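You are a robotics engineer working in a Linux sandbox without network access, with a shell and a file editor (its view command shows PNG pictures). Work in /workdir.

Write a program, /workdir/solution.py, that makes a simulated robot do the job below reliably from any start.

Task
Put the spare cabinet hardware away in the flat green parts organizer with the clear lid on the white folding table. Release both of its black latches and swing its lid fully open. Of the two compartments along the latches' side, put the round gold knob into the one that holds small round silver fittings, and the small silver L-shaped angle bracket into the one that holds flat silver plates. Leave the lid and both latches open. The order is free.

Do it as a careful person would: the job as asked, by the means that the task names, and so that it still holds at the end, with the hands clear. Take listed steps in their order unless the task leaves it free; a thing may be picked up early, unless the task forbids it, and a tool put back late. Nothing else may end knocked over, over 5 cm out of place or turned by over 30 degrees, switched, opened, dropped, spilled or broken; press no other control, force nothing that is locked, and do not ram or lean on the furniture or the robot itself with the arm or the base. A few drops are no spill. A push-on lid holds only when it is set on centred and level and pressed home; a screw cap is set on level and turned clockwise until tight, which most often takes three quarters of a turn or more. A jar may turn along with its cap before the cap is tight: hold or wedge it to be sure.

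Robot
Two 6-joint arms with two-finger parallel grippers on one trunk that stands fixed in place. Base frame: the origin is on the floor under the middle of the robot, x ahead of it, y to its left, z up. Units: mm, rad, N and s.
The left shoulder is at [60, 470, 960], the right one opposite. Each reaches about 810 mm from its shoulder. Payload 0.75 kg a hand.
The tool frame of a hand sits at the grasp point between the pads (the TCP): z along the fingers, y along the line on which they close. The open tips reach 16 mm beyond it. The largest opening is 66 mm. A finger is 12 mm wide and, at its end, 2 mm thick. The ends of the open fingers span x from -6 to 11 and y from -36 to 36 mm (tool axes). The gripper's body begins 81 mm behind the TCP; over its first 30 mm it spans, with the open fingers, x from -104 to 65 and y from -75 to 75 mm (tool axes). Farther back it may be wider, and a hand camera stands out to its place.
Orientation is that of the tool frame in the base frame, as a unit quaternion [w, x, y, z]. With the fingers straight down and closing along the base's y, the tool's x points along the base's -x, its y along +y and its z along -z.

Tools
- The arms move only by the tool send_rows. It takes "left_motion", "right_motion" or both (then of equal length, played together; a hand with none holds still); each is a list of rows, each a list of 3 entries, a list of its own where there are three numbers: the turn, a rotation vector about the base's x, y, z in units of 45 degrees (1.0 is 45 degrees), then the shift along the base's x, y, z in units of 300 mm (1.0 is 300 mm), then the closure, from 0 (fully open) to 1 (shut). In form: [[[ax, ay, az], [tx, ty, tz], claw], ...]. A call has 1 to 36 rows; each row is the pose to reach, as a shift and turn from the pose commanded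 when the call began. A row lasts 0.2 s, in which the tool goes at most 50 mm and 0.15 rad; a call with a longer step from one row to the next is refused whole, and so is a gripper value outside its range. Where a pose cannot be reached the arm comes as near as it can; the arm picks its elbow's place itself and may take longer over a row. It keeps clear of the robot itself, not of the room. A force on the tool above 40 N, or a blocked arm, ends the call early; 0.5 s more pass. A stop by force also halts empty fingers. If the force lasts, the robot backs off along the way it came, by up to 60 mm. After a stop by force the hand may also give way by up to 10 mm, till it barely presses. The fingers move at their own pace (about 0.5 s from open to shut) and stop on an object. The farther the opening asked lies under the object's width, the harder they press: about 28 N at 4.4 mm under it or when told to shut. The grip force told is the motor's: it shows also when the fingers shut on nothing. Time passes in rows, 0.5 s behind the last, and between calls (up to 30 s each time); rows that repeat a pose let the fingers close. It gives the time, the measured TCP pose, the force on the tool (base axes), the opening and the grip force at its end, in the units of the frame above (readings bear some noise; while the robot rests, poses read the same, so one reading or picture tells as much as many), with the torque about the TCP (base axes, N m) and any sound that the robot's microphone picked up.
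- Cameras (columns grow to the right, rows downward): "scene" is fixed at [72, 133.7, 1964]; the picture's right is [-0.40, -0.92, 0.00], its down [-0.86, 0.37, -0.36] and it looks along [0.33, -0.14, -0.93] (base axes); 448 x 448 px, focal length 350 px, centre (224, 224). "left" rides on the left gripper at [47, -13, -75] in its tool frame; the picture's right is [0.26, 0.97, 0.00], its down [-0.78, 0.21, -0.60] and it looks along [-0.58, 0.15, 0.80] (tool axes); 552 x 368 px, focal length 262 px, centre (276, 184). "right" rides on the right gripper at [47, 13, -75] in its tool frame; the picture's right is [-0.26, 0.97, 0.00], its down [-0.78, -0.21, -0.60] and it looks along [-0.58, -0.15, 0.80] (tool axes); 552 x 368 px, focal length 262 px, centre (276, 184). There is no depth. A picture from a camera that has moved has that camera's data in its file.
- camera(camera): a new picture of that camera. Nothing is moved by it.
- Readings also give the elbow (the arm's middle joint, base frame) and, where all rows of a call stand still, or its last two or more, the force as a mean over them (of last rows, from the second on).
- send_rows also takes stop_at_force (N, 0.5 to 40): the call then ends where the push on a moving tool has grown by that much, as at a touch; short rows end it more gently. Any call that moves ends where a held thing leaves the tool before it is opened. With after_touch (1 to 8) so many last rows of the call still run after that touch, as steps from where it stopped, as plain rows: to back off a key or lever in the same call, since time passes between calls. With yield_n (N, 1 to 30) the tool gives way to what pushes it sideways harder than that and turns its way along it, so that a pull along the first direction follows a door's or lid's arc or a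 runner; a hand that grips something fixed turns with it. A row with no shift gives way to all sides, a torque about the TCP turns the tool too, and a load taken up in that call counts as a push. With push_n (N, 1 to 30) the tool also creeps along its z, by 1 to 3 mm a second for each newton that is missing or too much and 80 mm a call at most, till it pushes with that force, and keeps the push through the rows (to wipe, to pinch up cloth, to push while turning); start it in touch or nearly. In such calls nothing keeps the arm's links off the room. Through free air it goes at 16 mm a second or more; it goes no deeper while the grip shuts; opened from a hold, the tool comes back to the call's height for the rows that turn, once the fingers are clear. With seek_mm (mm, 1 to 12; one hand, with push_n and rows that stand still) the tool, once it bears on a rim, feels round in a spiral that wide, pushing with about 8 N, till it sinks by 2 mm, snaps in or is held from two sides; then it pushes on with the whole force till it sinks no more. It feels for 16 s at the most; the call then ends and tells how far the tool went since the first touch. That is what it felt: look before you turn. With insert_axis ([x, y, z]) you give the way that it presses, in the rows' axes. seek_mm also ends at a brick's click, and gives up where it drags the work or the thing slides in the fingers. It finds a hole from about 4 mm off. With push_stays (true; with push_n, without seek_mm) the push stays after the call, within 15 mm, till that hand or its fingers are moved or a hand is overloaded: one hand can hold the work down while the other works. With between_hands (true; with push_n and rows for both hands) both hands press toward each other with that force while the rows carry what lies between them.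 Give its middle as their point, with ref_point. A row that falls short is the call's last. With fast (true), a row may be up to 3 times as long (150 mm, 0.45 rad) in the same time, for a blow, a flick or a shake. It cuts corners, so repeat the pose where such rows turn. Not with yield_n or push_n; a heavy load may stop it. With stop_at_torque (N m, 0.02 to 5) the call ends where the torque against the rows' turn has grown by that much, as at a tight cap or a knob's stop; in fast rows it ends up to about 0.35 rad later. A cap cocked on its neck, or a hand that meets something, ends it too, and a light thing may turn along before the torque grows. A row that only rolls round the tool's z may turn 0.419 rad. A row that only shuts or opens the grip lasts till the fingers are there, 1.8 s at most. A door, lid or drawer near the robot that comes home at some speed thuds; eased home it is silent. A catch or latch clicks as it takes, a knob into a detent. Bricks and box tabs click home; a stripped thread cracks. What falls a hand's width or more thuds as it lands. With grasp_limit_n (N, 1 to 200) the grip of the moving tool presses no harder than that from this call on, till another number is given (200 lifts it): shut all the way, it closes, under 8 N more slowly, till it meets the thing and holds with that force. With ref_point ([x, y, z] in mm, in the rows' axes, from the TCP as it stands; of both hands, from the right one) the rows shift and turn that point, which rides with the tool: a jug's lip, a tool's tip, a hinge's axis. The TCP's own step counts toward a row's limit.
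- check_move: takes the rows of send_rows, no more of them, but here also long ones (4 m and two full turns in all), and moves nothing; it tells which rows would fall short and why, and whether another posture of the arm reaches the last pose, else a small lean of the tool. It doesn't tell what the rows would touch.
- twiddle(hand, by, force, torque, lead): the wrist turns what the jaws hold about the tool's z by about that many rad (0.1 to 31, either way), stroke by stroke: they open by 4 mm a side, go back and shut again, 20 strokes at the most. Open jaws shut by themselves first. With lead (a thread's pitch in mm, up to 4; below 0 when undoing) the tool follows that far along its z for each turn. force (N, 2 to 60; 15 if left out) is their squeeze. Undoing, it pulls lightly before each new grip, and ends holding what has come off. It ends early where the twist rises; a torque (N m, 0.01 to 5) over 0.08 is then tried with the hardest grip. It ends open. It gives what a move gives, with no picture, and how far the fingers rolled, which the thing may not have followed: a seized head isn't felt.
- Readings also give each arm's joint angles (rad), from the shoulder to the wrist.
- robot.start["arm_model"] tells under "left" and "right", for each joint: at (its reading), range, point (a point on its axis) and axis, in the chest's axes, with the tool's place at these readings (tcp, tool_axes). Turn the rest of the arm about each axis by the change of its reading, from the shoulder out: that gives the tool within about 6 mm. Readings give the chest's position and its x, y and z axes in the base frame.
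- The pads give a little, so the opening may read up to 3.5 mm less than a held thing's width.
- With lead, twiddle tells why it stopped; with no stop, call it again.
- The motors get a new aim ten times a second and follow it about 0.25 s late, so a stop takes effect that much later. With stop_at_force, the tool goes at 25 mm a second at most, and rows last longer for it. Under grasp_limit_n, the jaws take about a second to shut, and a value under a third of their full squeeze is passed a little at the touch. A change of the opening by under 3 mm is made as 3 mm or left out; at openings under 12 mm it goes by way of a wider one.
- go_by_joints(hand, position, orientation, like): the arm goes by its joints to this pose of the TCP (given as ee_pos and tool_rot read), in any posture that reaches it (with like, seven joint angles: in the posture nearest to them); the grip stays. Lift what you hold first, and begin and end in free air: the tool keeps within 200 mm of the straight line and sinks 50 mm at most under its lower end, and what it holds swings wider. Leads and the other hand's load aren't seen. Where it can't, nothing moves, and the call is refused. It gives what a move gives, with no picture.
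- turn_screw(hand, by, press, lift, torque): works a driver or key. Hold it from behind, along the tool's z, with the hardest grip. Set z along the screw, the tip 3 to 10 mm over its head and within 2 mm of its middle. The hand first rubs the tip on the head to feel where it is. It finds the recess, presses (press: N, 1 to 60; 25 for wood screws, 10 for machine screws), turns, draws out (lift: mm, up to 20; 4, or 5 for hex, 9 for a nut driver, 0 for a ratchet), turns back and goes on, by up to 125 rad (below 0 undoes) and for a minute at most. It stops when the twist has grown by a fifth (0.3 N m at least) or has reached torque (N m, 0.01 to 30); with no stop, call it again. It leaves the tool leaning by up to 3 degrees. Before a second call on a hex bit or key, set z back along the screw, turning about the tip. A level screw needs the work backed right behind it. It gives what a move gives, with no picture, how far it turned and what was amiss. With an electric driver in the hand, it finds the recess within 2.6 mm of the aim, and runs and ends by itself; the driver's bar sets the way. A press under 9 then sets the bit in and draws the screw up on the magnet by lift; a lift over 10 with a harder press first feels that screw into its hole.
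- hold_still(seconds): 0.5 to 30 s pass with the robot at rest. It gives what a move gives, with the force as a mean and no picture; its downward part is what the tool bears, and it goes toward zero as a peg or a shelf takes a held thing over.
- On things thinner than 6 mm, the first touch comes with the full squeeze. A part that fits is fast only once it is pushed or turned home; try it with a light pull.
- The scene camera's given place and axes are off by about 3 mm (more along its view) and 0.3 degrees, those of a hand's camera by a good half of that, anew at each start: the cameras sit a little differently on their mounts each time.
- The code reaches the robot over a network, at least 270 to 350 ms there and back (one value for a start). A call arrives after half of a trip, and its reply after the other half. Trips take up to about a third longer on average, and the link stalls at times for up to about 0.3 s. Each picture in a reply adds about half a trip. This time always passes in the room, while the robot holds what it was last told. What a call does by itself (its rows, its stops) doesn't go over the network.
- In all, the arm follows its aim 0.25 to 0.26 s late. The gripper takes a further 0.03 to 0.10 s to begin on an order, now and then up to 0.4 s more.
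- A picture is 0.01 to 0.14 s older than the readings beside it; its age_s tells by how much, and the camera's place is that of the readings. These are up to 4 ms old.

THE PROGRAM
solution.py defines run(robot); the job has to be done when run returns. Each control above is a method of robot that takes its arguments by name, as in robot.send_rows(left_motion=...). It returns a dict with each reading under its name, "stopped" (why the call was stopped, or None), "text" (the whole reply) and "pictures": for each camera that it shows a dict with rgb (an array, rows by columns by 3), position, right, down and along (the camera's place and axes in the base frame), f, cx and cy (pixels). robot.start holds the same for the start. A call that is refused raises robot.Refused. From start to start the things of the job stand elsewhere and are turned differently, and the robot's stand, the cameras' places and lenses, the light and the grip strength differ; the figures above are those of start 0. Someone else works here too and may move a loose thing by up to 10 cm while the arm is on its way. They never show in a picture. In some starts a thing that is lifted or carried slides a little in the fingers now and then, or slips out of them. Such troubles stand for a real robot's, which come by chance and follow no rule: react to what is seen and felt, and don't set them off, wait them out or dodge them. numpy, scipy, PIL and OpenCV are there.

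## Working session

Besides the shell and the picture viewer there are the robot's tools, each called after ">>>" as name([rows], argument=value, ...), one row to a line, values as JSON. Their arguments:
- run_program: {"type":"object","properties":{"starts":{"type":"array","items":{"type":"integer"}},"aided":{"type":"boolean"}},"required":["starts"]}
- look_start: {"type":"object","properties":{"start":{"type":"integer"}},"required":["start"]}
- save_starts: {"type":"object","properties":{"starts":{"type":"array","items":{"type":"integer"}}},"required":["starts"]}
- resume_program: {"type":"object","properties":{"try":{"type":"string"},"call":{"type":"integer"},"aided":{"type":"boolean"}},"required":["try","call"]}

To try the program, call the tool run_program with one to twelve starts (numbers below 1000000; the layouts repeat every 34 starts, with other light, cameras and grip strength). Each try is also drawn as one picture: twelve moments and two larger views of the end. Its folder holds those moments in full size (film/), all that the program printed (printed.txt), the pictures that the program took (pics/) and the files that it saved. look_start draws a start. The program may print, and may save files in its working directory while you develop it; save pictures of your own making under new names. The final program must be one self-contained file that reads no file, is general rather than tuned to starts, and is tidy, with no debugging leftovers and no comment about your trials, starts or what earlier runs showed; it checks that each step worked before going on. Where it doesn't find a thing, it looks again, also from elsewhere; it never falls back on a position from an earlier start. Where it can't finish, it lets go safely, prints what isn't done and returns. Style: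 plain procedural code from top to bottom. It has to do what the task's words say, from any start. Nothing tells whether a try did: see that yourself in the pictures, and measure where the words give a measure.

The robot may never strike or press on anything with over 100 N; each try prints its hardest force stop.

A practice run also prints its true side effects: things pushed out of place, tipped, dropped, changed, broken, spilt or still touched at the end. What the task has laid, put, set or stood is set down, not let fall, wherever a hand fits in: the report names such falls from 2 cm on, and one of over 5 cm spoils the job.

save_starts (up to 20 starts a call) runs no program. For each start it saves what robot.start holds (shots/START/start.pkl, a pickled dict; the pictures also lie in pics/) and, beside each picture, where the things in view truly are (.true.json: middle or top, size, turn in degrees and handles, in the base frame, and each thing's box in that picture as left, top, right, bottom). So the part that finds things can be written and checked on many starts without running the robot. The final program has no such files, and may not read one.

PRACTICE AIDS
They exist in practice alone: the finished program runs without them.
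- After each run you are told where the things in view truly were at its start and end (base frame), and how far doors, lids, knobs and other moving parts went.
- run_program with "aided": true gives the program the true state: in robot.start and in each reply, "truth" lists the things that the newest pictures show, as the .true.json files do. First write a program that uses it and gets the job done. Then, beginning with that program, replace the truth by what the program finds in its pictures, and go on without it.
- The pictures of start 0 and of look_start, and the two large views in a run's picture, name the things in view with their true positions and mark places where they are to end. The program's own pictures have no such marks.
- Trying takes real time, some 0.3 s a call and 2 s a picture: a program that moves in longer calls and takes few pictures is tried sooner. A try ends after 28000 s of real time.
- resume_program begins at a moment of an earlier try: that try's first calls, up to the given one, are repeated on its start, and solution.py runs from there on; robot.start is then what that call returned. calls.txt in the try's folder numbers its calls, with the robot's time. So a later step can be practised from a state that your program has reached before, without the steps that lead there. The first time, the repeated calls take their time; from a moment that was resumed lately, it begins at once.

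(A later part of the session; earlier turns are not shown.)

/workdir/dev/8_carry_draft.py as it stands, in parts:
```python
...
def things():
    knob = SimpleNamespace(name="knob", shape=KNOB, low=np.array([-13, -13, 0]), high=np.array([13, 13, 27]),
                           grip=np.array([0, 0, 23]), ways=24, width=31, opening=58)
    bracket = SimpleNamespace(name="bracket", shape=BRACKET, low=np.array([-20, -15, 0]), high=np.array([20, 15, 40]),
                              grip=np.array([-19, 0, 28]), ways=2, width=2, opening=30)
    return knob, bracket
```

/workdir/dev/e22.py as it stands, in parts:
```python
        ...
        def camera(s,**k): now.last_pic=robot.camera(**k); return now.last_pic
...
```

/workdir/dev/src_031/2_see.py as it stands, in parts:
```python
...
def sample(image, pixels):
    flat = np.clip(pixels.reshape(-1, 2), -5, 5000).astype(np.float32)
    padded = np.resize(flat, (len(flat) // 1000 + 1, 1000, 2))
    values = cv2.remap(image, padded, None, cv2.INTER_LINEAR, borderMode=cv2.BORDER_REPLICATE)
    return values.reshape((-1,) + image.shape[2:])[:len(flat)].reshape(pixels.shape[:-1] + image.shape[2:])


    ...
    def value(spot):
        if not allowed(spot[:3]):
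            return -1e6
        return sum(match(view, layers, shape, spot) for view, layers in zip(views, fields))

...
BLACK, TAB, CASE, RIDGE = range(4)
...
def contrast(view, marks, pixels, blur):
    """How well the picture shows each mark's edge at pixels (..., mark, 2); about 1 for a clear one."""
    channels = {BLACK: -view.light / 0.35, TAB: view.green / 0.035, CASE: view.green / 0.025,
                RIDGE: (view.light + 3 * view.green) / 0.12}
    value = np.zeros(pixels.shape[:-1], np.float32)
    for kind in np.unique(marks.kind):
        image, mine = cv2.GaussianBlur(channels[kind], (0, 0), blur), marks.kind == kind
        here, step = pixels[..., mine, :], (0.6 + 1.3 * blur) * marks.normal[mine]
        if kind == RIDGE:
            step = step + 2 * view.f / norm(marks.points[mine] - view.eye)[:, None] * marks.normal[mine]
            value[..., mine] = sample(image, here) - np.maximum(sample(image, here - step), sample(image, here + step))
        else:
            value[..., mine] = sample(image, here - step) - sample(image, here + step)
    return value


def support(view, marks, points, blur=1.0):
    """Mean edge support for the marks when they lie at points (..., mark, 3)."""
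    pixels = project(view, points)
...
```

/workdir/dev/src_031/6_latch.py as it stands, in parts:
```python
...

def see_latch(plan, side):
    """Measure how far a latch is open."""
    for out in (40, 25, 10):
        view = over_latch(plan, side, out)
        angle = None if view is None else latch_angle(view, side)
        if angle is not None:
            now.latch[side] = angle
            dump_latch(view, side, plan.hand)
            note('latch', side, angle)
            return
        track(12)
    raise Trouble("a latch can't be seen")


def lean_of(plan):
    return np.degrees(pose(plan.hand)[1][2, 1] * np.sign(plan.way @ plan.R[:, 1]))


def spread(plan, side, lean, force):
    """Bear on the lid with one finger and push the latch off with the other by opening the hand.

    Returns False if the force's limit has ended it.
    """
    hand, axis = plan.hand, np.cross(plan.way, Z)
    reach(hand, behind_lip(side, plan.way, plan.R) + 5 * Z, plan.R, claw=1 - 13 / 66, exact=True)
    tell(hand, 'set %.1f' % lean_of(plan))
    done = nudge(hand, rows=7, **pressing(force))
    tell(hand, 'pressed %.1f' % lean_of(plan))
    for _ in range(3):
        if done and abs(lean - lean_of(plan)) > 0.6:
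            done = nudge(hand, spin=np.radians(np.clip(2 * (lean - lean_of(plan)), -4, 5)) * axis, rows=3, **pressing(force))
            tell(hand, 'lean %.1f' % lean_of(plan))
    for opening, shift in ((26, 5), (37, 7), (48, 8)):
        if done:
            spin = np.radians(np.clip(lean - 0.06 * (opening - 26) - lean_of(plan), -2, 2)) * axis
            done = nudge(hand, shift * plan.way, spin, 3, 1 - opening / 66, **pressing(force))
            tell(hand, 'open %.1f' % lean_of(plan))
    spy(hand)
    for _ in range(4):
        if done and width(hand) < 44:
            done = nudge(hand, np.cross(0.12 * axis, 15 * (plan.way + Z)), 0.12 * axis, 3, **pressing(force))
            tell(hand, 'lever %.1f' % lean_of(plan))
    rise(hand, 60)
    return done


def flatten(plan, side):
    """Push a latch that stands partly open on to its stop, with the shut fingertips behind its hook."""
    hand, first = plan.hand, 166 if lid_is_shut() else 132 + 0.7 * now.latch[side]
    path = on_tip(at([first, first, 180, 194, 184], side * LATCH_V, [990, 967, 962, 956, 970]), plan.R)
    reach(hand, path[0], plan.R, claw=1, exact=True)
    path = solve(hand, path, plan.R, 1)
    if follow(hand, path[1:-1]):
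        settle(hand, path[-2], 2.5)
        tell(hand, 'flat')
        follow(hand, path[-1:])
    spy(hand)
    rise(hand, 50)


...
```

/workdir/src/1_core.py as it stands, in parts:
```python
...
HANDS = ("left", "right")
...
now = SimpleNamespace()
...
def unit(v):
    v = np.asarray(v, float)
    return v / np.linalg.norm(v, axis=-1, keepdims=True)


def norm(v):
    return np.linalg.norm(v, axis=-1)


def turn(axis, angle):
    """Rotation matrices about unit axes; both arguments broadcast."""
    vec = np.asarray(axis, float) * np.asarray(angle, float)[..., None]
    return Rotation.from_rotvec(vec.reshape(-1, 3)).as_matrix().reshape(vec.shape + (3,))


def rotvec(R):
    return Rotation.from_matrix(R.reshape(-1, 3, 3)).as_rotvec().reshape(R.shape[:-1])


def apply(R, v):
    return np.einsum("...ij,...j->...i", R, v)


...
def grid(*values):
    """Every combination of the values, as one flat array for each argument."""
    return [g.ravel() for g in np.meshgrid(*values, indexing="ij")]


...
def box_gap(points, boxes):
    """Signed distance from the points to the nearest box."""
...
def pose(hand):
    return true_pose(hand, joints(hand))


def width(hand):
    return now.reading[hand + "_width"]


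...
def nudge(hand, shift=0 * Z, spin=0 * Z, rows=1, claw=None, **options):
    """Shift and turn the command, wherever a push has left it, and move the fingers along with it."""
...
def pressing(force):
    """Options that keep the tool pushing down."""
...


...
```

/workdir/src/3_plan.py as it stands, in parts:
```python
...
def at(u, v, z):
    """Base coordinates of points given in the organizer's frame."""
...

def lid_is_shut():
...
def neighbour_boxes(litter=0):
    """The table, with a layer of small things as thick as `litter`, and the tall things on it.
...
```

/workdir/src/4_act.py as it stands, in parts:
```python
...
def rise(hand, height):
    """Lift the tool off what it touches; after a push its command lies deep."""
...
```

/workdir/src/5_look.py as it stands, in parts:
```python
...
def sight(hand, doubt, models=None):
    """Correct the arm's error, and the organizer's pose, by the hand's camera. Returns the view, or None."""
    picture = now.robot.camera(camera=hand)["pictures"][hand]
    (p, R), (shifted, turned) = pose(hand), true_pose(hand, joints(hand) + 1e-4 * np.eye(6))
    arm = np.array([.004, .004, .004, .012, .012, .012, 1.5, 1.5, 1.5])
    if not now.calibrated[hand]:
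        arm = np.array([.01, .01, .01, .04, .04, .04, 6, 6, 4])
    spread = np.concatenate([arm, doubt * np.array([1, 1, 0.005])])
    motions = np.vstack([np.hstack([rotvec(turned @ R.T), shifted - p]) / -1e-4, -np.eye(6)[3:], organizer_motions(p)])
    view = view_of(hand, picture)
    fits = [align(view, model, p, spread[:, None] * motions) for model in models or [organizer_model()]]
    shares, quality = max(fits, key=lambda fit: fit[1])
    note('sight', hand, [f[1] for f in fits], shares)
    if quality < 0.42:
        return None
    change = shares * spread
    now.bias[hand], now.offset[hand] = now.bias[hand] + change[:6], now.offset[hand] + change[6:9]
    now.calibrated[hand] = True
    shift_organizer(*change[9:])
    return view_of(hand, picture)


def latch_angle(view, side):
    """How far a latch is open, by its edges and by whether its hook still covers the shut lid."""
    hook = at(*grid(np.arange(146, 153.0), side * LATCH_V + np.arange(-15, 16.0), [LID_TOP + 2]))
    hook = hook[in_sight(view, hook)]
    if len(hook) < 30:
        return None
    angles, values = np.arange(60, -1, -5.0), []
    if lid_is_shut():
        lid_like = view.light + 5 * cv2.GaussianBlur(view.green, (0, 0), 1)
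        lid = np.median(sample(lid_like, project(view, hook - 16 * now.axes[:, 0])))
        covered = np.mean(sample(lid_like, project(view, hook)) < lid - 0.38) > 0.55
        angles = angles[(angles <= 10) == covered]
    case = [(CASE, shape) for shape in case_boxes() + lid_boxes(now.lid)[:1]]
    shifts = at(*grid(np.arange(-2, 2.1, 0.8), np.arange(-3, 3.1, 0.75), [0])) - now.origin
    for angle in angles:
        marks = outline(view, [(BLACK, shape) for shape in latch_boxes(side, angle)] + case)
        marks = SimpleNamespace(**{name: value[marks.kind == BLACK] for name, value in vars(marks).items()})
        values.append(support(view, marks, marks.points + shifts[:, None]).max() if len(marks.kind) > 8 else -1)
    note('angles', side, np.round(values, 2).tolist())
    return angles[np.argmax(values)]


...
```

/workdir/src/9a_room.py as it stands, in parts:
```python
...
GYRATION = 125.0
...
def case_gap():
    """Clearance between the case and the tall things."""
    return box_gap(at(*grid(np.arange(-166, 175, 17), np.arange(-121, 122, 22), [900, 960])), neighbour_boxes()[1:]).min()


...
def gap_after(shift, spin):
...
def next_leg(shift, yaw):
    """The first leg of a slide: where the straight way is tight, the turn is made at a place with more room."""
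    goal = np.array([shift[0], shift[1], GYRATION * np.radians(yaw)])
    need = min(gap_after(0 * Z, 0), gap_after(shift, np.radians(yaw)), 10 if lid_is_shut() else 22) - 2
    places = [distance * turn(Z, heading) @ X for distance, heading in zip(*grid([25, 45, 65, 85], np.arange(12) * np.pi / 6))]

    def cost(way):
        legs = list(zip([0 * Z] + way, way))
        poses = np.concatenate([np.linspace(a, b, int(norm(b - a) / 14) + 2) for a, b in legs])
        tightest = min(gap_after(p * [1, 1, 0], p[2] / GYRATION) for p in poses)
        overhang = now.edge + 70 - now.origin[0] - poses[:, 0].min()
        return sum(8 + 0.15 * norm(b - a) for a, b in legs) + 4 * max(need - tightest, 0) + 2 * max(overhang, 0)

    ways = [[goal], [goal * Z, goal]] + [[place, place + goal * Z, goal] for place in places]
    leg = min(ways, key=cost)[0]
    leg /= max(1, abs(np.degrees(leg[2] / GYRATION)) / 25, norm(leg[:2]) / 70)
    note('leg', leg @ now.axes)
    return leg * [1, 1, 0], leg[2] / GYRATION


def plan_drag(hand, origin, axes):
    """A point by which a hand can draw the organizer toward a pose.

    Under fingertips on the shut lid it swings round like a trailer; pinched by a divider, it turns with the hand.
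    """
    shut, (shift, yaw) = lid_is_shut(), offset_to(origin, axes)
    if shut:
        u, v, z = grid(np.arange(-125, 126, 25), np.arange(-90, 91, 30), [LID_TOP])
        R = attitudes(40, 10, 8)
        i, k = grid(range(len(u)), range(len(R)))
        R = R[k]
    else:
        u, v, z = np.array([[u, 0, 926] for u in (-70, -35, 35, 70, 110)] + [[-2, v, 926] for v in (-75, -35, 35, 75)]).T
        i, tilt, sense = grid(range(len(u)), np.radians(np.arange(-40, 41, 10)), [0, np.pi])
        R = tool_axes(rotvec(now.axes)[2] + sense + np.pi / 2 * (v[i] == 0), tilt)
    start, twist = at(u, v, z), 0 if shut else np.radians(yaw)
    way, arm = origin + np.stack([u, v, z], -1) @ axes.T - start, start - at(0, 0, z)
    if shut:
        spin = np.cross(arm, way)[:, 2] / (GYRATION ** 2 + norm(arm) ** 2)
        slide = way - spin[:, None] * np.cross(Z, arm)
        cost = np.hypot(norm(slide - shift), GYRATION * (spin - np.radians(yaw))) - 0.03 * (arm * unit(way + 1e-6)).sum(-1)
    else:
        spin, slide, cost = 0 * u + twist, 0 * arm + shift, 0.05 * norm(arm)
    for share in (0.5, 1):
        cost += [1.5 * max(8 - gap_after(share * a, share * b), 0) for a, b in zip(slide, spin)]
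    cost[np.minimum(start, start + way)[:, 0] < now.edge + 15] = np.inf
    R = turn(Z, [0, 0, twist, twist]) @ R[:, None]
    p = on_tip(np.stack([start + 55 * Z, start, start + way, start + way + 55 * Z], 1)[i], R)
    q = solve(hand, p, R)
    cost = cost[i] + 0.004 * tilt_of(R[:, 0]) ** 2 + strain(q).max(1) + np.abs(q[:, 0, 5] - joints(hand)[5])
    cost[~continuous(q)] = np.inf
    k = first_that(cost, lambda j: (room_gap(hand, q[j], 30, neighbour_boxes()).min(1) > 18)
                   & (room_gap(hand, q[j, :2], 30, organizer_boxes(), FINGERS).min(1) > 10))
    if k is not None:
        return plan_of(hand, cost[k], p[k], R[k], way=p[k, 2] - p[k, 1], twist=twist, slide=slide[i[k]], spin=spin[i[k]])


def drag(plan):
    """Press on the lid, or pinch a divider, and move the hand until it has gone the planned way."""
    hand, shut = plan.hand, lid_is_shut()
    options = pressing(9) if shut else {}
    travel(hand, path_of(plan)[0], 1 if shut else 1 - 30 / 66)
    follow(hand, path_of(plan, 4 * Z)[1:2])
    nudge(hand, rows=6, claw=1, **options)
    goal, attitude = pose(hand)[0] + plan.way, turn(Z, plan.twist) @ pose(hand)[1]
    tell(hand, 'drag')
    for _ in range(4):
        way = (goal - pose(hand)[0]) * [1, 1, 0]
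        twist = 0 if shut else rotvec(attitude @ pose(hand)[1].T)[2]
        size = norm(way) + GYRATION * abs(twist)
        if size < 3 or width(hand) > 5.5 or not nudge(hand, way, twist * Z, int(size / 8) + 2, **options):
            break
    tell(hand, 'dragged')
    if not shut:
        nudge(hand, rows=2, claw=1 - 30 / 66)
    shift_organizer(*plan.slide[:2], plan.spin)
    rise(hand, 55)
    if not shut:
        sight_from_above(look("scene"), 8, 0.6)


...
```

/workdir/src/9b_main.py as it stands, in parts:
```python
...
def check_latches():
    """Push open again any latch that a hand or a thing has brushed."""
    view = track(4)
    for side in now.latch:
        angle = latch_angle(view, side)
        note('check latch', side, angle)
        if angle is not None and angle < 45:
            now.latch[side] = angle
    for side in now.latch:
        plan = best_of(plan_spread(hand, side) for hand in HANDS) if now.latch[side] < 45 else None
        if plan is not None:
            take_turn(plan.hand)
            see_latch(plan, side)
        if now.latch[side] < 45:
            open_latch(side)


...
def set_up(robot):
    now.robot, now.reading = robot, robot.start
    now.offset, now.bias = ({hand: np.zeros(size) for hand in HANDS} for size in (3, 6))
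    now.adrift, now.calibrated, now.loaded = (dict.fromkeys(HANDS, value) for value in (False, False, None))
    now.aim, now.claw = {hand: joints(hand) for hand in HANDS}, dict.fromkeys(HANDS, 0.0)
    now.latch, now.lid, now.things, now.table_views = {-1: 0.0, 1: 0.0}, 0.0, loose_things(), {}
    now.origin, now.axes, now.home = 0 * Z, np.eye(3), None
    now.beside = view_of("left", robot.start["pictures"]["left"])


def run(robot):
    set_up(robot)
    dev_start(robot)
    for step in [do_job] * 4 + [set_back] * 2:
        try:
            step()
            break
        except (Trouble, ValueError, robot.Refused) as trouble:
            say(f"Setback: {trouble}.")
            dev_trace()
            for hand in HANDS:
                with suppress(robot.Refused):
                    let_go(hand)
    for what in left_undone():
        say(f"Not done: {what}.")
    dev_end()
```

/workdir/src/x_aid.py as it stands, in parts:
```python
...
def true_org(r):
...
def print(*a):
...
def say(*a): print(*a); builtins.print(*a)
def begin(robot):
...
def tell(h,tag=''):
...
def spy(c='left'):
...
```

```bash
cd /workdir; python - <<'EOF'
def sub(f,a,b):
    s=open(f).read(); assert s.count(a)==1,(f,a,s.count(a)); open(f,'w').write(s.replace(a,b))
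sub('src/2_see.py','''        if kind == RIDGE:
            step = step + 2 * view.f / norm(marks.points[mine] - view.eye)[:, None] * marks.normal[mine]
            value[..., mine] = sample(image, here) - np.maximum(sample(image, here - step), sample(image, here + step))
        else:
            value[..., mine] = sample(image, here - step) - sample(image, here + step)
    return value
''','''        if kind == RIDGE:
            step = step + 2 * view.f / norm(marks.points[mine] - view.eye)[:, None] * marks.normal[mine]
        inner, outer = sample(image, here - step), sample(image, here + step)
        edge = sample(image, here) - np.maximum(inner, outer) if kind == RIDGE else inner - outer
        if kind == BLACK:
            # Before a dark background, a faint step either way counts.
            edge = np.where(np.minimum(inner, outer) > 2.15, np.maximum(edge, np.minimum(2.3 * np.abs(edge), 0.8)), edge)
        value[..., mine] = edge
    return value
''')
sub('src/5_look.py','if quality < 0.42:','if quality < 0.54:')
sub('src/5_look.py','''def latch_angle(view, side):
    """How far a latch is open, by its edges and by whether its hook still covers the shut lid."""''','''def latch_angle(view, side, expected):
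    """How far a latch is open, by its edges and by whether its hook still covers the shut lid."""''')
sub('src/5_look.py','return angles[np.argmax(values)]','return angles[np.argmax(values - 0.005 * np.abs(angles - expected))]')
sub('src/6_latch.py','def see_latch(plan, side):','def see_latch(plan, side, expected):')
sub('src/6_latch.py','else latch_angle(view, side)','else latch_angle(view, side, expected)')
sub('src/6_latch.py','''            flatten(plan, side)
            pushes += 1
        elif leans:
            force = np.clip(force + (3 if spread(plan, side, leans.pop(0), force) else -3), 8, 19).item()
        see_latch(plan, side)
''','''            flatten(plan, side)
            see_latch(plan, side, 60)
            pushes += 1
        elif leans:
            force = np.clip(force + (3 if spread(plan, side, leans.pop(0), force) else -3), 8, 19).item()
            see_latch(plan, side, 25)
''')
sub('src/6_latch.py','''            tell(hand, 'lever %.1f' % lean_of(plan))
    rise(hand, 60)
''','''            tell(hand, 'lever %.1f' % lean_of(plan))
    # The outer fingertip may be under the hook: draw it back before lifting.
    nudge(hand, (13 - width(hand)) / 2 * plan.way, 0.03 * axis, 6, 1 - 13 / 66, **pressing(force))
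    tell(hand, 'drawn back %.1f' % lean_of(plan))
    rise(hand, 60)
''')
sub('src/9b_main.py','angle = latch_angle(view, side)','angle = latch_angle(view, side, now.latch[side])')
sub('src/9b_main.py','see_latch(plan, side)','see_latch(plan, side, 50)')
sub('src/9b_main.py','''    now.origin, now.axes, now.home = 0 * Z, np.eye(3), None
''','''    now.origin, now.axes, now.home, now.firmness = 0 * Z, np.eye(3), None, 1.0
''')
sub('src/9a_room.py','''    """Clearance between the case and the tall things."""
    return box_gap(at(*grid(np.arange(-166, 175, 17), np.arange(-121, 122, 22), [900, 960])), neighbour_boxes()[1:]).min()
''','''    """Clearance between the case, with its latches, and the tall things."""
    case = at(*grid(np.arange(-166, 175, 17), np.arange(-121, 122, 22), [900, 960]))
    latches = at(*grid([174 + 0.55 * max(now.latch.values())], np.arange(-85, 86, 17), [945]))
    return box_gap(np.vstack([case, latches]), neighbour_boxes()[1:]).min()
''')
sub('src/9a_room.py','''    need = min(gap_after(0 * Z, 0), gap_after(shift, np.radians(yaw)), 10 if lid_is_shut() else 22) - 2
''','''    need = min(gap_after(shift, np.radians(yaw)), 8 if lid_is_shut() else 20) - 2
''')
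sub('src/9a_room.py','''        poses = np.concatenate([np.linspace(a, b, int(norm(b - a) / 14) + 2) for a, b in legs])
        tightest = min(gap_after(p * [1, 1, 0], p[2] / GYRATION) for p in poses)
        overhang = now.edge + 70 - now.origin[0] - poses[:, 0].min()
        return sum(8 + 0.15 * norm(b - a) for a, b in legs) + 4 * max(need - tightest, 0) + 2 * max(overhang, 0)
''','''        poses = np.concatenate([np.linspace(a, b, int(norm(b - a) / 14) + 2)[1:] for a, b in legs])
        tight = sum(max(need - gap_after(p * [1, 1, 0], p[2] / GYRATION), 0) for p in poses)
        overhang = now.edge + 70 - now.origin[0] - poses[:, 0].min()
        return sum(10 + 0.15 * norm(b - a) for a, b in legs) + 1.5 * tight + 2 * max(overhang, 0)
''')
sub('src/9a_room.py','''    Under fingertips on the shut lid it swings round like a trailer; pinched by a divider, it turns with the hand.
''','''    Under fingertips on the shut lid it swings round like a trailer. Pinched by a divider, it can also be
    turned with the hand, as far as the grip is firm.
''')
sub('src/9a_room.py','''[[u, 0, 926] for u in (-70, -35, 35, 70, 110)] + [[-2, v, 926] for v in (-75, -35, 35, 75)]''','''[[u, 0, 926] for u in (-90, -65, -35, 35, 75, 115)] + [[-2, v, 926] for v in (-82, -35, 35, 82)]''')
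sub('src/9a_room.py','''    start, twist = at(u, v, z), 0 if shut else np.radians(yaw)
    way, arm = origin + np.stack([u, v, z], -1) @ axes.T - start, start - at(0, 0, z)
    if shut:
        spin = np.cross(arm, way)[:, 2] / (GYRATION ** 2 + norm(arm) ** 2)
        slide = way - spin[:, None] * np.cross(Z, arm)
        cost = np.hypot(norm(slide - shift), GYRATION * (spin - np.radians(yaw))) - 0.03 * (arm * unit(way + 1e-6)).sum(-1)
    else:
        spin, slide, cost = 0 * u + twist, 0 * arm + shift, 0.05 * norm(arm)
''','''    start = at(u, v, z)
    way, arm = origin + np.stack([u, v, z], -1) @ axes.T - start, start - at(0, 0, z)
    spin = np.cross(arm, way)[:, 2] / (GYRATION ** 2 + norm(arm) ** 2)
    forced = (0 if shut else now.firmness) * (np.radians(yaw) - spin)
    spin, twist = spin + forced, (not shut) * (spin + forced)
    slide = way + arm - apply(turn(Z, spin), arm)
    cost = np.hypot(norm(slide - shift), GYRATION * (spin - np.radians(yaw))) + 0.2 * GYRATION * np.abs(forced)
    cost -= 0.03 * (arm * unit(way + 1e-6)).sum(-1)
''')
sub('src/9a_room.py','''    R = turn(Z, [0, 0, twist, twist]) @ R[:, None]
''','''    R = turn(Z, twist[:, None] * [0, 0, 1, 1])[i] @ R[:, None]
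''')
sub('src/9a_room.py','twist=twist, slide','twist=twist[i[k]], slide')
sub('src/9a_room.py','''    if not shut:
        nudge(hand, rows=2, claw=1 - 30 / 66)
''','''    if width(hand) > 5.5:
        now.firmness = 0.3
    if not shut:
        nudge(hand, rows=2, claw=1 - 30 / 66)
''')
open('dev/e23.py','w').write('''
def run(robot):
    begin(robot); now.adrift={h:True for h in HANDS}
    hand=min(HANDS,key=lambda h:pose(h)[0][2]); now.claw[hand]=1-48/66
    r=robot.camera(camera='scene'); now.true0=now.origin,now.axes=true_org(r)
    y=pose(hand)[1][:,1]*[1,1,0]; way=unit(y)*np.sign(y@now.axes[:,0]); axis=np.cross(way,Z)
    tell(hand,'before'); spy(hand)
    nudge(hand, (13 - width(hand)) / 2 * way, 0.03 * axis, 6, 1 - 13 / 66, **pressing(13))
    tell(hand,'back'); spy(hand)
    rise(hand,60); tell(hand,'up'); spy(hand)
    say(open('log.txt').read())
''')
EOF
./mk e23; awk '$2>239 && $2<243' runs/032_start13/calls.txt
```

```text
121 239.2 s send_rows
122 240.7 s send_rows
123 241.1 s camera
124 242.6 s send_rows
```

>>> resume_program(try="032_start14", call=125, aided=true)

```text
start 14: the program ran to its end; ended at 236 s after 7 calls; force stops 0; side effects: organizer left latch is still touched; picture: runs/033_start14/film.png
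truly, at the start (base frame, mm): organizer left latch middle [508.0, 108.0, 957.0], turned to 0.0 degrees (shut 0.0, open 60.0); organizer right latch middle [379.0, 120.0, 957.0], turned to 0.0 degrees (shut 0.0, open 60.0); organizer lid middle [429.0, -43.0, 970.0], turned to -0.0 degrees (shut 0.0, open 105.0); brass cabinet knob middle [394.0, 161.0, 893.0], turned -164.0 degrees; organizer's front right compartment top [379.0, 36.0, 884.0], turned 177.0 degrees; angle bracket middle [321.0, 160.0, 900.0], turned 175.0 degrees; organizer's front left compartment top [493.0, 26.0, 884.0], turned 177.0 degrees; impact driver middle [430.0, -350.0, 1018.0], turned 10.0 degrees; green parts cup middle [370.0, 410.0, 935.0], turned -90.0 degrees; impact driver chuck middle [509.0, -336.0, 1071.0], turned to 0.0 degrees (shut 0.0, open 360.0); cam fitting middle [355.0, 425.0, 890.0], turned -95.0 degrees; twist drill bit middle [350.0, -520.0, 884.0], turned -90.0 degrees; cam fitting middle [354.0, 396.0, 890.0], turned -88.0 degrees; cam fitting middle [385.0, 425.0, 890.0], turned -93.0 degrees; cam fitting middle [386.0, 394.0, 890.0], turned -93.0 degrees; impact driver battery middle [435.0, -349.0, 908.0], turned 10.0 degrees
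truly, at the end (base frame, mm): organizer left latch middle [482.0, 132.0, 989.0], turned to 35.8 degrees (shut 0.0, open 60.0); organizer right latch middle [352.0, 145.0, 980.0], turned to 60.0 degrees (shut 0.0, open 60.0); organizer lid middle [411.0, -44.0, 988.0], turned to -0.0 degrees (shut 0.0, open 105.0); brass cabinet knob middle [526.0, 440.0, 893.0], turned -58.0 degrees; angle bracket middle [462.0, 259.0, 900.0], turned -130.0 degrees; organizer's front left compartment top [471.0, 38.0, 911.0], turned -180.0 degrees; hinge mounting plate middle [448.0, 68.0, 920.0], turned -180.0 degrees; hinge mounting plate middle [497.0, 68.0, 920.0], turned 178.0 degrees; hinge mounting plate middle [495.0, 5.0, 912.0], turned -177.0 degrees; hinge mounting plate middle [446.0, 6.0, 912.0], turned 177.0 degrees; cam fitting middle [380.0, 10.0, 913.0], turned 173.0 degrees; parts organizer middle [412.0, -36.0, 934.0], turned 178.0 degrees; hinge leaflet middle [567.0, 222.0, 880.0], its own corners [[496.0, 283.0, 880.0], [488.0, 173.0, 880.0], [637.0, 162.0, 880.0], [646.0, 271.0, 881.0]], 100% lying open; cup hinge middle [400.0, 250.0, 888.0], turned -30.0 degrees; door damper middle [472.0, -85.0, 904.0], turned -178.0 degrees; hinge pack middle [544.0, 318.0, 893.0], turned -5.0 degrees
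truly, parts that move: organizer left latch turns from 0 (shut) to 60 (open) degrees: 0 at the start, 0 to 35.8 on the way, 35.8 at the end; organizer right latch turns from 0 (shut) to 60 (open) degrees: 0 at the start, 0 to 60 on the way, 60 at the end; organizer lid turns from 0 (shut) to 105 (open) degrees: -0 at the start, -0 to -0 on the way, -0 at the end; impact driver chuck turns from 0 (shut) to 360 (open) degrees: 0 at the start, 0 to 0 on the way, 0 at the end; impact driver battery release catch turns from 0 (shut) to 14 (open) degrees: -0 at the start, -0 to -0 on the way, -0 at the end; open hinge carton front flap turns from 0 (shut) to 120 (open) degrees: 62 at the start, 61.9 to 62 on the way, 61.9 at the end; open hinge carton right flap turns from 0 (shut) to 120 (open) degrees: 92 at the start, 92 to 92 on the way, 92 at the end; blue drill direction switch slides from 0 (shut) to 7 (open) mm: 0 at the start, 0 to 0 on the way, 0 at the end
before left t 229.5 tip [136. -67. 983.] F [12.9, -18.8, 20.4] w 47.9   
      TRUE left latch 25 right latch 60 lid -0 moved [0. 0.] 0.0
back left t 232.4 tip [139.9 -73.9 982.7] F [-13.5, 20.4, 10.0] w 13.9   
      TRUE left latch 26 right latch 60 lid -0 moved [-12.    1.2] -2.9
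up left t 235.1 tip [ 133.   -71.5 1018.7] F [2.3, -2.3, 2.4] w 12.8   
      TRUE left latch 36 right latch 60 lid -0 moved [-24.    3.4] -2.9
```

```bash
cd /workdir; cat > dev/e23.py <<'EOF'

def run(robot):
    begin(robot); now.adrift={h:True for h in HANDS}
    hand=min(HANDS,key=lambda h:pose(h)[0][2]); now.claw[hand]=1-48/66
    r=robot.camera(camera='scene'); now.true0=now.origin,now.axes=true_org(r)
    y=pose(hand)[1][:,1]*[1,1,0]; way=unit(y)*np.sign(y@now.axes[:,0]); axis=np.cross(way,Z)
    plan=SimpleNamespace(hand=hand,way=way,R=pose(hand)[1])
    tell(hand,'before %.1f'%lean_of(plan)); spy(hand)
    for k in range(3):
        nudge(hand, np.cross(0.12 * axis, 24 * way + 15 * Z), 0.12 * axis, 3, **pressing(13))
        tell(hand,'pry %.1f'%lean_of(plan)); spy(hand)
    rise(hand,60); tell(hand,'up'); spy(hand)
    say(open('log.txt').read())
EOF
./mk e23; grep -h -A3 -E "^pressed" runs/03[012]*/log.txt | grep -E "^open" | awk '{print $2"/"$(NF)}' | head -0; python - <<'EOF'
import re,glob
for f in sorted(glob.glob('/workdir/runs/03[012]*/log.txt')):
    t=open(f).read()
    for m in re.finditer(r'spread (-?1) (\w+) [\d.]+ ([\d.]+)\n.*\nset (?:.*\n)+?\s+TRUE.*\n',t):
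        L=re.findall(r'^(?:open|lever) ([\d.-]+) .* w ([\d.]+)',m.group(0),re.M)
        print(f[14:-8].replace('_start',':'),m.group(3)[:2],' '.join(a+'/'+b for a,b in L),end=' | ')
EOF
```

```text
030:1 7. 6.6/18.9 5.9/37.0 5.0/49.2 | 030:1 21 6.0/21.5 5.6/37.0 4.8/49.6 | 030:11 25 5.9/23.6 5.6/38.0 5.2/49.0 | 030:11 7. 6.1/23.6 6.0/37.6 5.1/49.0 | 030:26 21 5.6/23.8 5.6/37.8 4.9/49.0 | 030:26 7. 6.8/21.6 6.0/37.6 5.0/48.2 | 030:3 7. 6.7/23.4 6.5/37.1 5.1/48.2 | 030:3 30 6.9/25.9 6.6/37.8 5.1/48.2 | 030:7 30 5.9/20.7 6.0/37.8 4.7/49.0 | 030:7 8. 6.4/25.0 6.1/37.6 4.8/50.1 | 031:18 7. 7.2/25.5 6.7/36.6 6.5/47.4 | 031:18 7. 6.7/22.5 5.4/37.5 4.7/48.9 | 031:2 7. 6.4/25.4 6.2/37.0 5.2/48.1 | 031:2 30 6.6/25.9 6.0/36.5 5.1/48.0 | 031:37 7. 7.4/25.4 5.9/36.9 4.9/48.4 | 031:37 25 6.9/25.1 6.1/37.5 5.4/49.0 | 031:4 30 5.8/22.3 5.9/37.3 5.2/48.8 | 031:4 8. 6.3/21.4 5.2/32.9 5.2/48.8 | 031:5 21 6.2/24.9 5.4/36.9 5.1/48.9 | 031:5 40 6.1/25.5 5.7/35.4 4.8/46.5 | 031:5 35 6.6/25.2 6.3/36.9 5.7/48.6 | 031:60 16 6.3/25.2 5.9/37.4 4.5/48.3 | 031:60 7. 5.5/24.1 5.3/38.1 5.2/48.6 | 032:13 30 6.1/22.9 5.3/33.7 4.9/49.3 | 032:13 16 6.4/23.3 5.8/38.7 4.1/46.9 | 032:14 7. 6.1/25.2 5.6/36.9 5.1/49.0 | 032:14 21 6.1/22.3 5.6/39.4 3.7/47.9 | 032:14 21 6.4/25.1 6.0/37.6 4.6/48.4 | 032:15 12 6.3/25.4 5.8/37.2 5.2/47.9 | 032:37 7. 7.0/25.4 5.9/36.9 4.8/49.0 | 032:37 25 7.2/25.7 5.9/36.9 5.4/48.4 | 032:8 21 6.2/25.6 6.0/37.8 5.2/49.2 | 032:8 7. 5.9/22.8 5.9/37.6 5.2/48.8 | 032:9 21 6.0/20.9 5.8/38.6 5.3/49.3 | 032:9 35 6.0/22.3 5.5/31.3 5.0/49.3 | 
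```

>>> resume_program(try="032_start14", call=125, aided=true)

```text
start 14: the program ran to its end; ended at 239 s after 11 calls; force stops 1, the hardest at 40 N; side effects: organizer was pushed out of place; organizer left latch is still touched; picture: runs/034_start14/film.png
truly, at the start (base frame, mm): organizer left latch middle [508.0, 108.0, 957.0], turned to 0.0 degrees (shut 0.0, open 60.0); organizer right latch middle [379.0, 120.0, 957.0], turned to 0.0 degrees (shut 0.0, open 60.0); organizer lid middle [429.0, -43.0, 970.0], turned to -0.0 degrees (shut 0.0, open 105.0); brass cabinet knob middle [394.0, 161.0, 893.0], turned -164.0 degrees; organizer's front right compartment top [379.0, 36.0, 884.0], turned 177.0 degrees; angle bracket middle [321.0, 160.0, 900.0], turned 175.0 degrees; organizer's front left compartment top [493.0, 26.0, 884.0], turned 177.0 degrees; impact driver middle [430.0, -350.0, 1018.0], turned 10.0 degrees; green parts cup middle [370.0, 410.0, 935.0], turned -90.0 degrees; impact driver chuck middle [509.0, -336.0, 1071.0], turned to 0.0 degrees (shut 0.0, open 360.0); cam fitting middle [355.0, 425.0, 890.0], turned -95.0 degrees; twist drill bit middle [350.0, -520.0, 884.0], turned -90.0 degrees; cam fitting middle [354.0, 396.0, 890.0], turned -88.0 degrees; cam fitting middle [385.0, 425.0, 890.0], turned -93.0 degrees; cam fitting middle [386.0, 394.0, 890.0], turned -93.0 degrees; impact driver battery middle [435.0, -349.0, 908.0], turned 10.0 degrees
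truly, at the end (base frame, mm): organizer left latch middle [471.0, 133.0, 1051.0], turned to 44.6 degrees (shut 0.0, open 60.0); organizer right latch middle [341.0, 137.0, 1046.0], turned to 60.0 degrees (shut 0.0, open 60.0); organizer lid middle [411.0, -47.0, 1015.0], turned to -0.0 degrees (shut 0.0, open 105.0); brass cabinet knob middle [526.0, 440.0, 893.0], turned -58.0 degrees; angle bracket middle [462.0, 259.0, 900.0], turned -130.0 degrees; hinge mounting plate middle [443.0, 54.0, 963.0], turned -178.0 degrees; hinge mounting plate middle [491.0, 55.0, 963.0], turned -177.0 degrees; hinge mounting plate middle [442.0, 4.0, 946.0], turned -177.0 degrees; hinge mounting plate middle [494.0, 5.0, 946.0], turned -178.0 degrees; parts organizer middle [411.0, -27.0, 965.0], turned -178.0 degrees; cup hinge middle [400.0, 250.0, 888.0], turned -30.0 degrees; hinge leaflet middle [567.0, 222.0, 880.0], its own corners [[496.0, 283.0, 880.0], [488.0, 173.0, 880.0], [637.0, 162.0, 880.0], [646.0, 271.0, 881.0]], 100% lying open; hinge pack middle [544.0, 318.0, 893.0], turned -5.0 degrees; door damper middle [483.0, -139.0, 901.0], turned -177.0 degrees; hinge pack middle [563.0, 341.0, 919.0], turned 1.0 degrees; folding table middle [594.0, 0.0, 440.0], turned -91.0 degrees
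truly, parts that move: organizer left latch turns from 0 (shut) to 60 (open) degrees: 0 at the start, 0 to 46.6 on the way, 44.6 at the end; organizer right latch turns from 0 (shut) to 60 (open) degrees: 0 at the start, 0 to 60 on the way, 60 at the end; organizer lid turns from 0 (shut) to 105 (open) degrees: -0 at the start, -0 to -0 on the way, -0 at the end; impact driver chuck turns from 0 (shut) to 360 (open) degrees: 0 at the start, 0 to 0 on the way, 0 at the end
before 2.4 left t 229.5 tip [136. -67. 983.] F [12.9, -18.8, 20.4] w 47.9   
      TRUE left latch 25 right latch 60 lid -0 moved [0. 0.] 0.0
pry 5.3 left t 231.8 tip [133.3 -62.8 988.7] F [-12.5, 15.8, 7.4] w 42.8   
      TRUE left latch 19 right latch 60 lid -0 moved [-1.   0.6] 0.6
pry 8.4 left t 233.7 tip [ 127.3  -59.7 1000.8] F [-18.9, 24.3, 14.1] w 40.4   
      TRUE left latch 16 right latch 60 lid -0 moved [-5.1  2.9] 1.7
pry 9.3 left t 235.7 tip [ 118.5  -56.4 1013.4] F [5.7, -7.4, -2.2] w 41.5 stopped in row 3 (left hand): the force on the tool passed its limit at 40 N (the readings are from after the stop); the commanded pose is now the measured one  
      TRUE left latch 19 right latch 60 lid -0 moved [-14.3   3.3] 2.9
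up left t 238.5 tip [ 118.2  -58.9 1078.7] F [-17.2, 25.1, -17.2] w 47.9   
      TRUE left latch 45 right latch 60 lid -0 moved [-15.9   4.9] 0.6
```

```bash
cd /workdir; cat > dev/e23.py <<'EOF'

def run(robot):
    begin(robot); now.adrift={h:True for h in HANDS}
    hand=min(HANDS,key=lambda h:pose(h)[0][2]); now.claw[hand]=1-48/66
    r=robot.camera(camera='scene'); now.true0=now.origin,now.axes=true_org(r)
    y=pose(hand)[1][:,1]*[1,1,0]; way=unit(y)*np.sign(y@now.axes[:,0]); axis=np.cross(way,Z)
    plan=SimpleNamespace(hand=hand,way=way,R=pose(hand)[1])
    def st(tag):
        p,R=pose(hand); tell(hand,tag+' lean %.1f yaw %.1f'%(lean_of(plan),np.degrees(rotvec(R@plan.R.T)[2]))); spy(hand)
    st('before')
    nudge(hand, 22*way+4*Z, 0*axis, 6, 1); st('shut')
    for a in (0.3,0.3,0.3,-0.9):
        p,R=pose(hand)
        nudge(hand, np.cross(a*Z,-15*R[:,2]), a*Z, 4); st('roll')
    rise(hand,30); st('up')
    say(open('log.txt').read())
EOF
./mk e23
```

```text
(no output)
```

>>> resume_program(try="032_start14", call=125, aided=true)

```text
start 14: the program ran to its end; ended at 245 s after 15 calls; force stops 0; side effects: none; picture: runs/035_start14/film.png
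truly, at the start (base frame, mm): organizer left latch middle [508.0, 108.0, 957.0], turned to 0.0 degrees (shut 0.0, open 60.0); organizer right latch middle [379.0, 120.0, 957.0], turned to 0.0 degrees (shut 0.0, open 60.0); organizer lid middle [429.0, -43.0, 970.0], turned to -0.0 degrees (shut 0.0, open 105.0); brass cabinet knob middle [394.0, 161.0, 893.0], turned -164.0 degrees; organizer's front right compartment top [379.0, 36.0, 884.0], turned 177.0 degrees; angle bracket middle [321.0, 160.0, 900.0], turned 175.0 degrees; organizer's front left compartment top [493.0, 26.0, 884.0], turned 177.0 degrees; impact driver middle [430.0, -350.0, 1018.0], turned 10.0 degrees; green parts cup middle [370.0, 410.0, 935.0], turned -90.0 degrees; impact driver chuck middle [509.0, -336.0, 1071.0], turned to 0.0 degrees (shut 0.0, open 360.0); cam fitting middle [355.0, 425.0, 890.0], turned -95.0 degrees; twist drill bit middle [350.0, -520.0, 884.0], turned -90.0 degrees; cam fitting middle [354.0, 396.0, 890.0], turned -88.0 degrees; cam fitting middle [385.0, 425.0, 890.0], turned -93.0 degrees; cam fitting middle [386.0, 394.0, 890.0], turned -93.0 degrees; impact driver battery middle [435.0, -349.0, 908.0], turned 10.0 degrees
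truly, at the end (base frame, mm): organizer left latch middle [482.0, 160.0, 941.0], turned to 60.0 degrees (shut 0.0, open 60.0); organizer right latch middle [352.0, 163.0, 941.0], turned to 60.0 degrees (shut 0.0, open 60.0); organizer lid middle [414.0, -24.0, 970.0], turned to -0.0 degrees (shut 0.0, open 105.0); brass cabinet knob middle [526.0, 440.0, 893.0], turned -58.0 degrees; organizer's front right compartment top [358.0, 51.0, 884.0], turned -179.0 degrees; angle bracket middle [462.0, 259.0, 900.0], turned -130.0 degrees; organizer's front left compartment top [472.0, 49.0, 884.0], turned -179.0 degrees; hinge mounting plate middle [450.0, 80.0, 889.0], turned -179.0 degrees; hinge mounting plate middle [498.0, 80.0, 889.0], turned 178.0 degrees; cam fitting middle [383.0, 80.0, 890.0], turned -177.0 degrees; cup hinge middle [400.0, 250.0, 888.0], turned -30.0 degrees; hinge leaflet middle [567.0, 222.0, 880.0], its own corners [[496.0, 283.0, 880.0], [488.0, 173.0, 880.0], [637.0, 162.0, 880.0], [646.0, 271.0, 881.0]], 100% lying open; hinge mounting plate middle [448.0, 16.0, 889.0], turned 177.0 degrees; hinge mounting plate middle [497.0, 17.0, 889.0], turned -177.0 degrees; hinge pack middle [544.0, 318.0, 893.0], turned -5.0 degrees; parts organizer middle [414.0, -22.0, 916.0], turned 179.0 degrees
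truly, parts that move: organizer left latch turns from 0 (shut) to 60 (open) degrees: 0 at the start, 0 to 60 on the way, 60 at the end; organizer right latch turns from 0 (shut) to 60 (open) degrees: 0 at the start, 0 to 60 on the way, 60 at the end; organizer lid turns from 0 (shut) to 105 (open) degrees: -0 at the start, -0 to -0 on the way, -0 at the end; impact driver chuck turns from 0 (shut) to 360 (open) degrees: 0 at the start, 0 to 0 on the way, 0 at the end
before lean 2.4 yaw 0.0 left t 229.5 tip [136. -67. 983.] F [12.9, -18.8, 20.4] w 47.9   
      TRUE left latch 25 right latch 60 lid -0 moved [0. 0.] 0.0
shut lean 6.6 yaw -0.9 left t 232.4 tip [168.4 -65.6 959.9] F [8.4, -10.7, 4.3] w 0.0   
      TRUE left latch 52 right latch 60 lid -0 moved [-7.   0.7] -2.3
roll lean 6.2 yaw 16.2 left t 234.7 tip [171.5 -65.7 965.2] F [-5.6, 6.6, -0.4] w 0.0   
      TRUE left latch 53 lid -0 moved [-7.   0.7] -2.3
roll lean 6.4 yaw 33.2 left t 236.8 tip [172.5 -65.3 965.9] F [-13.9, 15.2, -4.7] w 0.0   
      TRUE left latch 54 right latch 60 lid -0 moved [-7.   0.7] -2.3
roll lean 6.1 yaw 50.2 left t 238.8 tip [170.7 -64.3 965.9] F [-16.7, 19.1, -5.5] w 0.0   
      TRUE left latch 54 right latch 60 lid -0 moved [-7.   0.7] -2.3
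roll lean 7.2 yaw -0.3 left t 241.7 tip [166.9 -63.8 949.1] F [14.6, -16.8, 1.5] w 0.0   
      TRUE left latch 60 right latch 60 lid -0 moved [-7.   0.7] -2.3
up lean 7.8 yaw -0.7 left t 244.4 tip [167.5 -64.1 985.4] F [-1.7, 2.3, 1.6] w 0.0   
      TRUE left latch 60 right latch 60 lid -0 moved [-7.   0.7] -2.3
```

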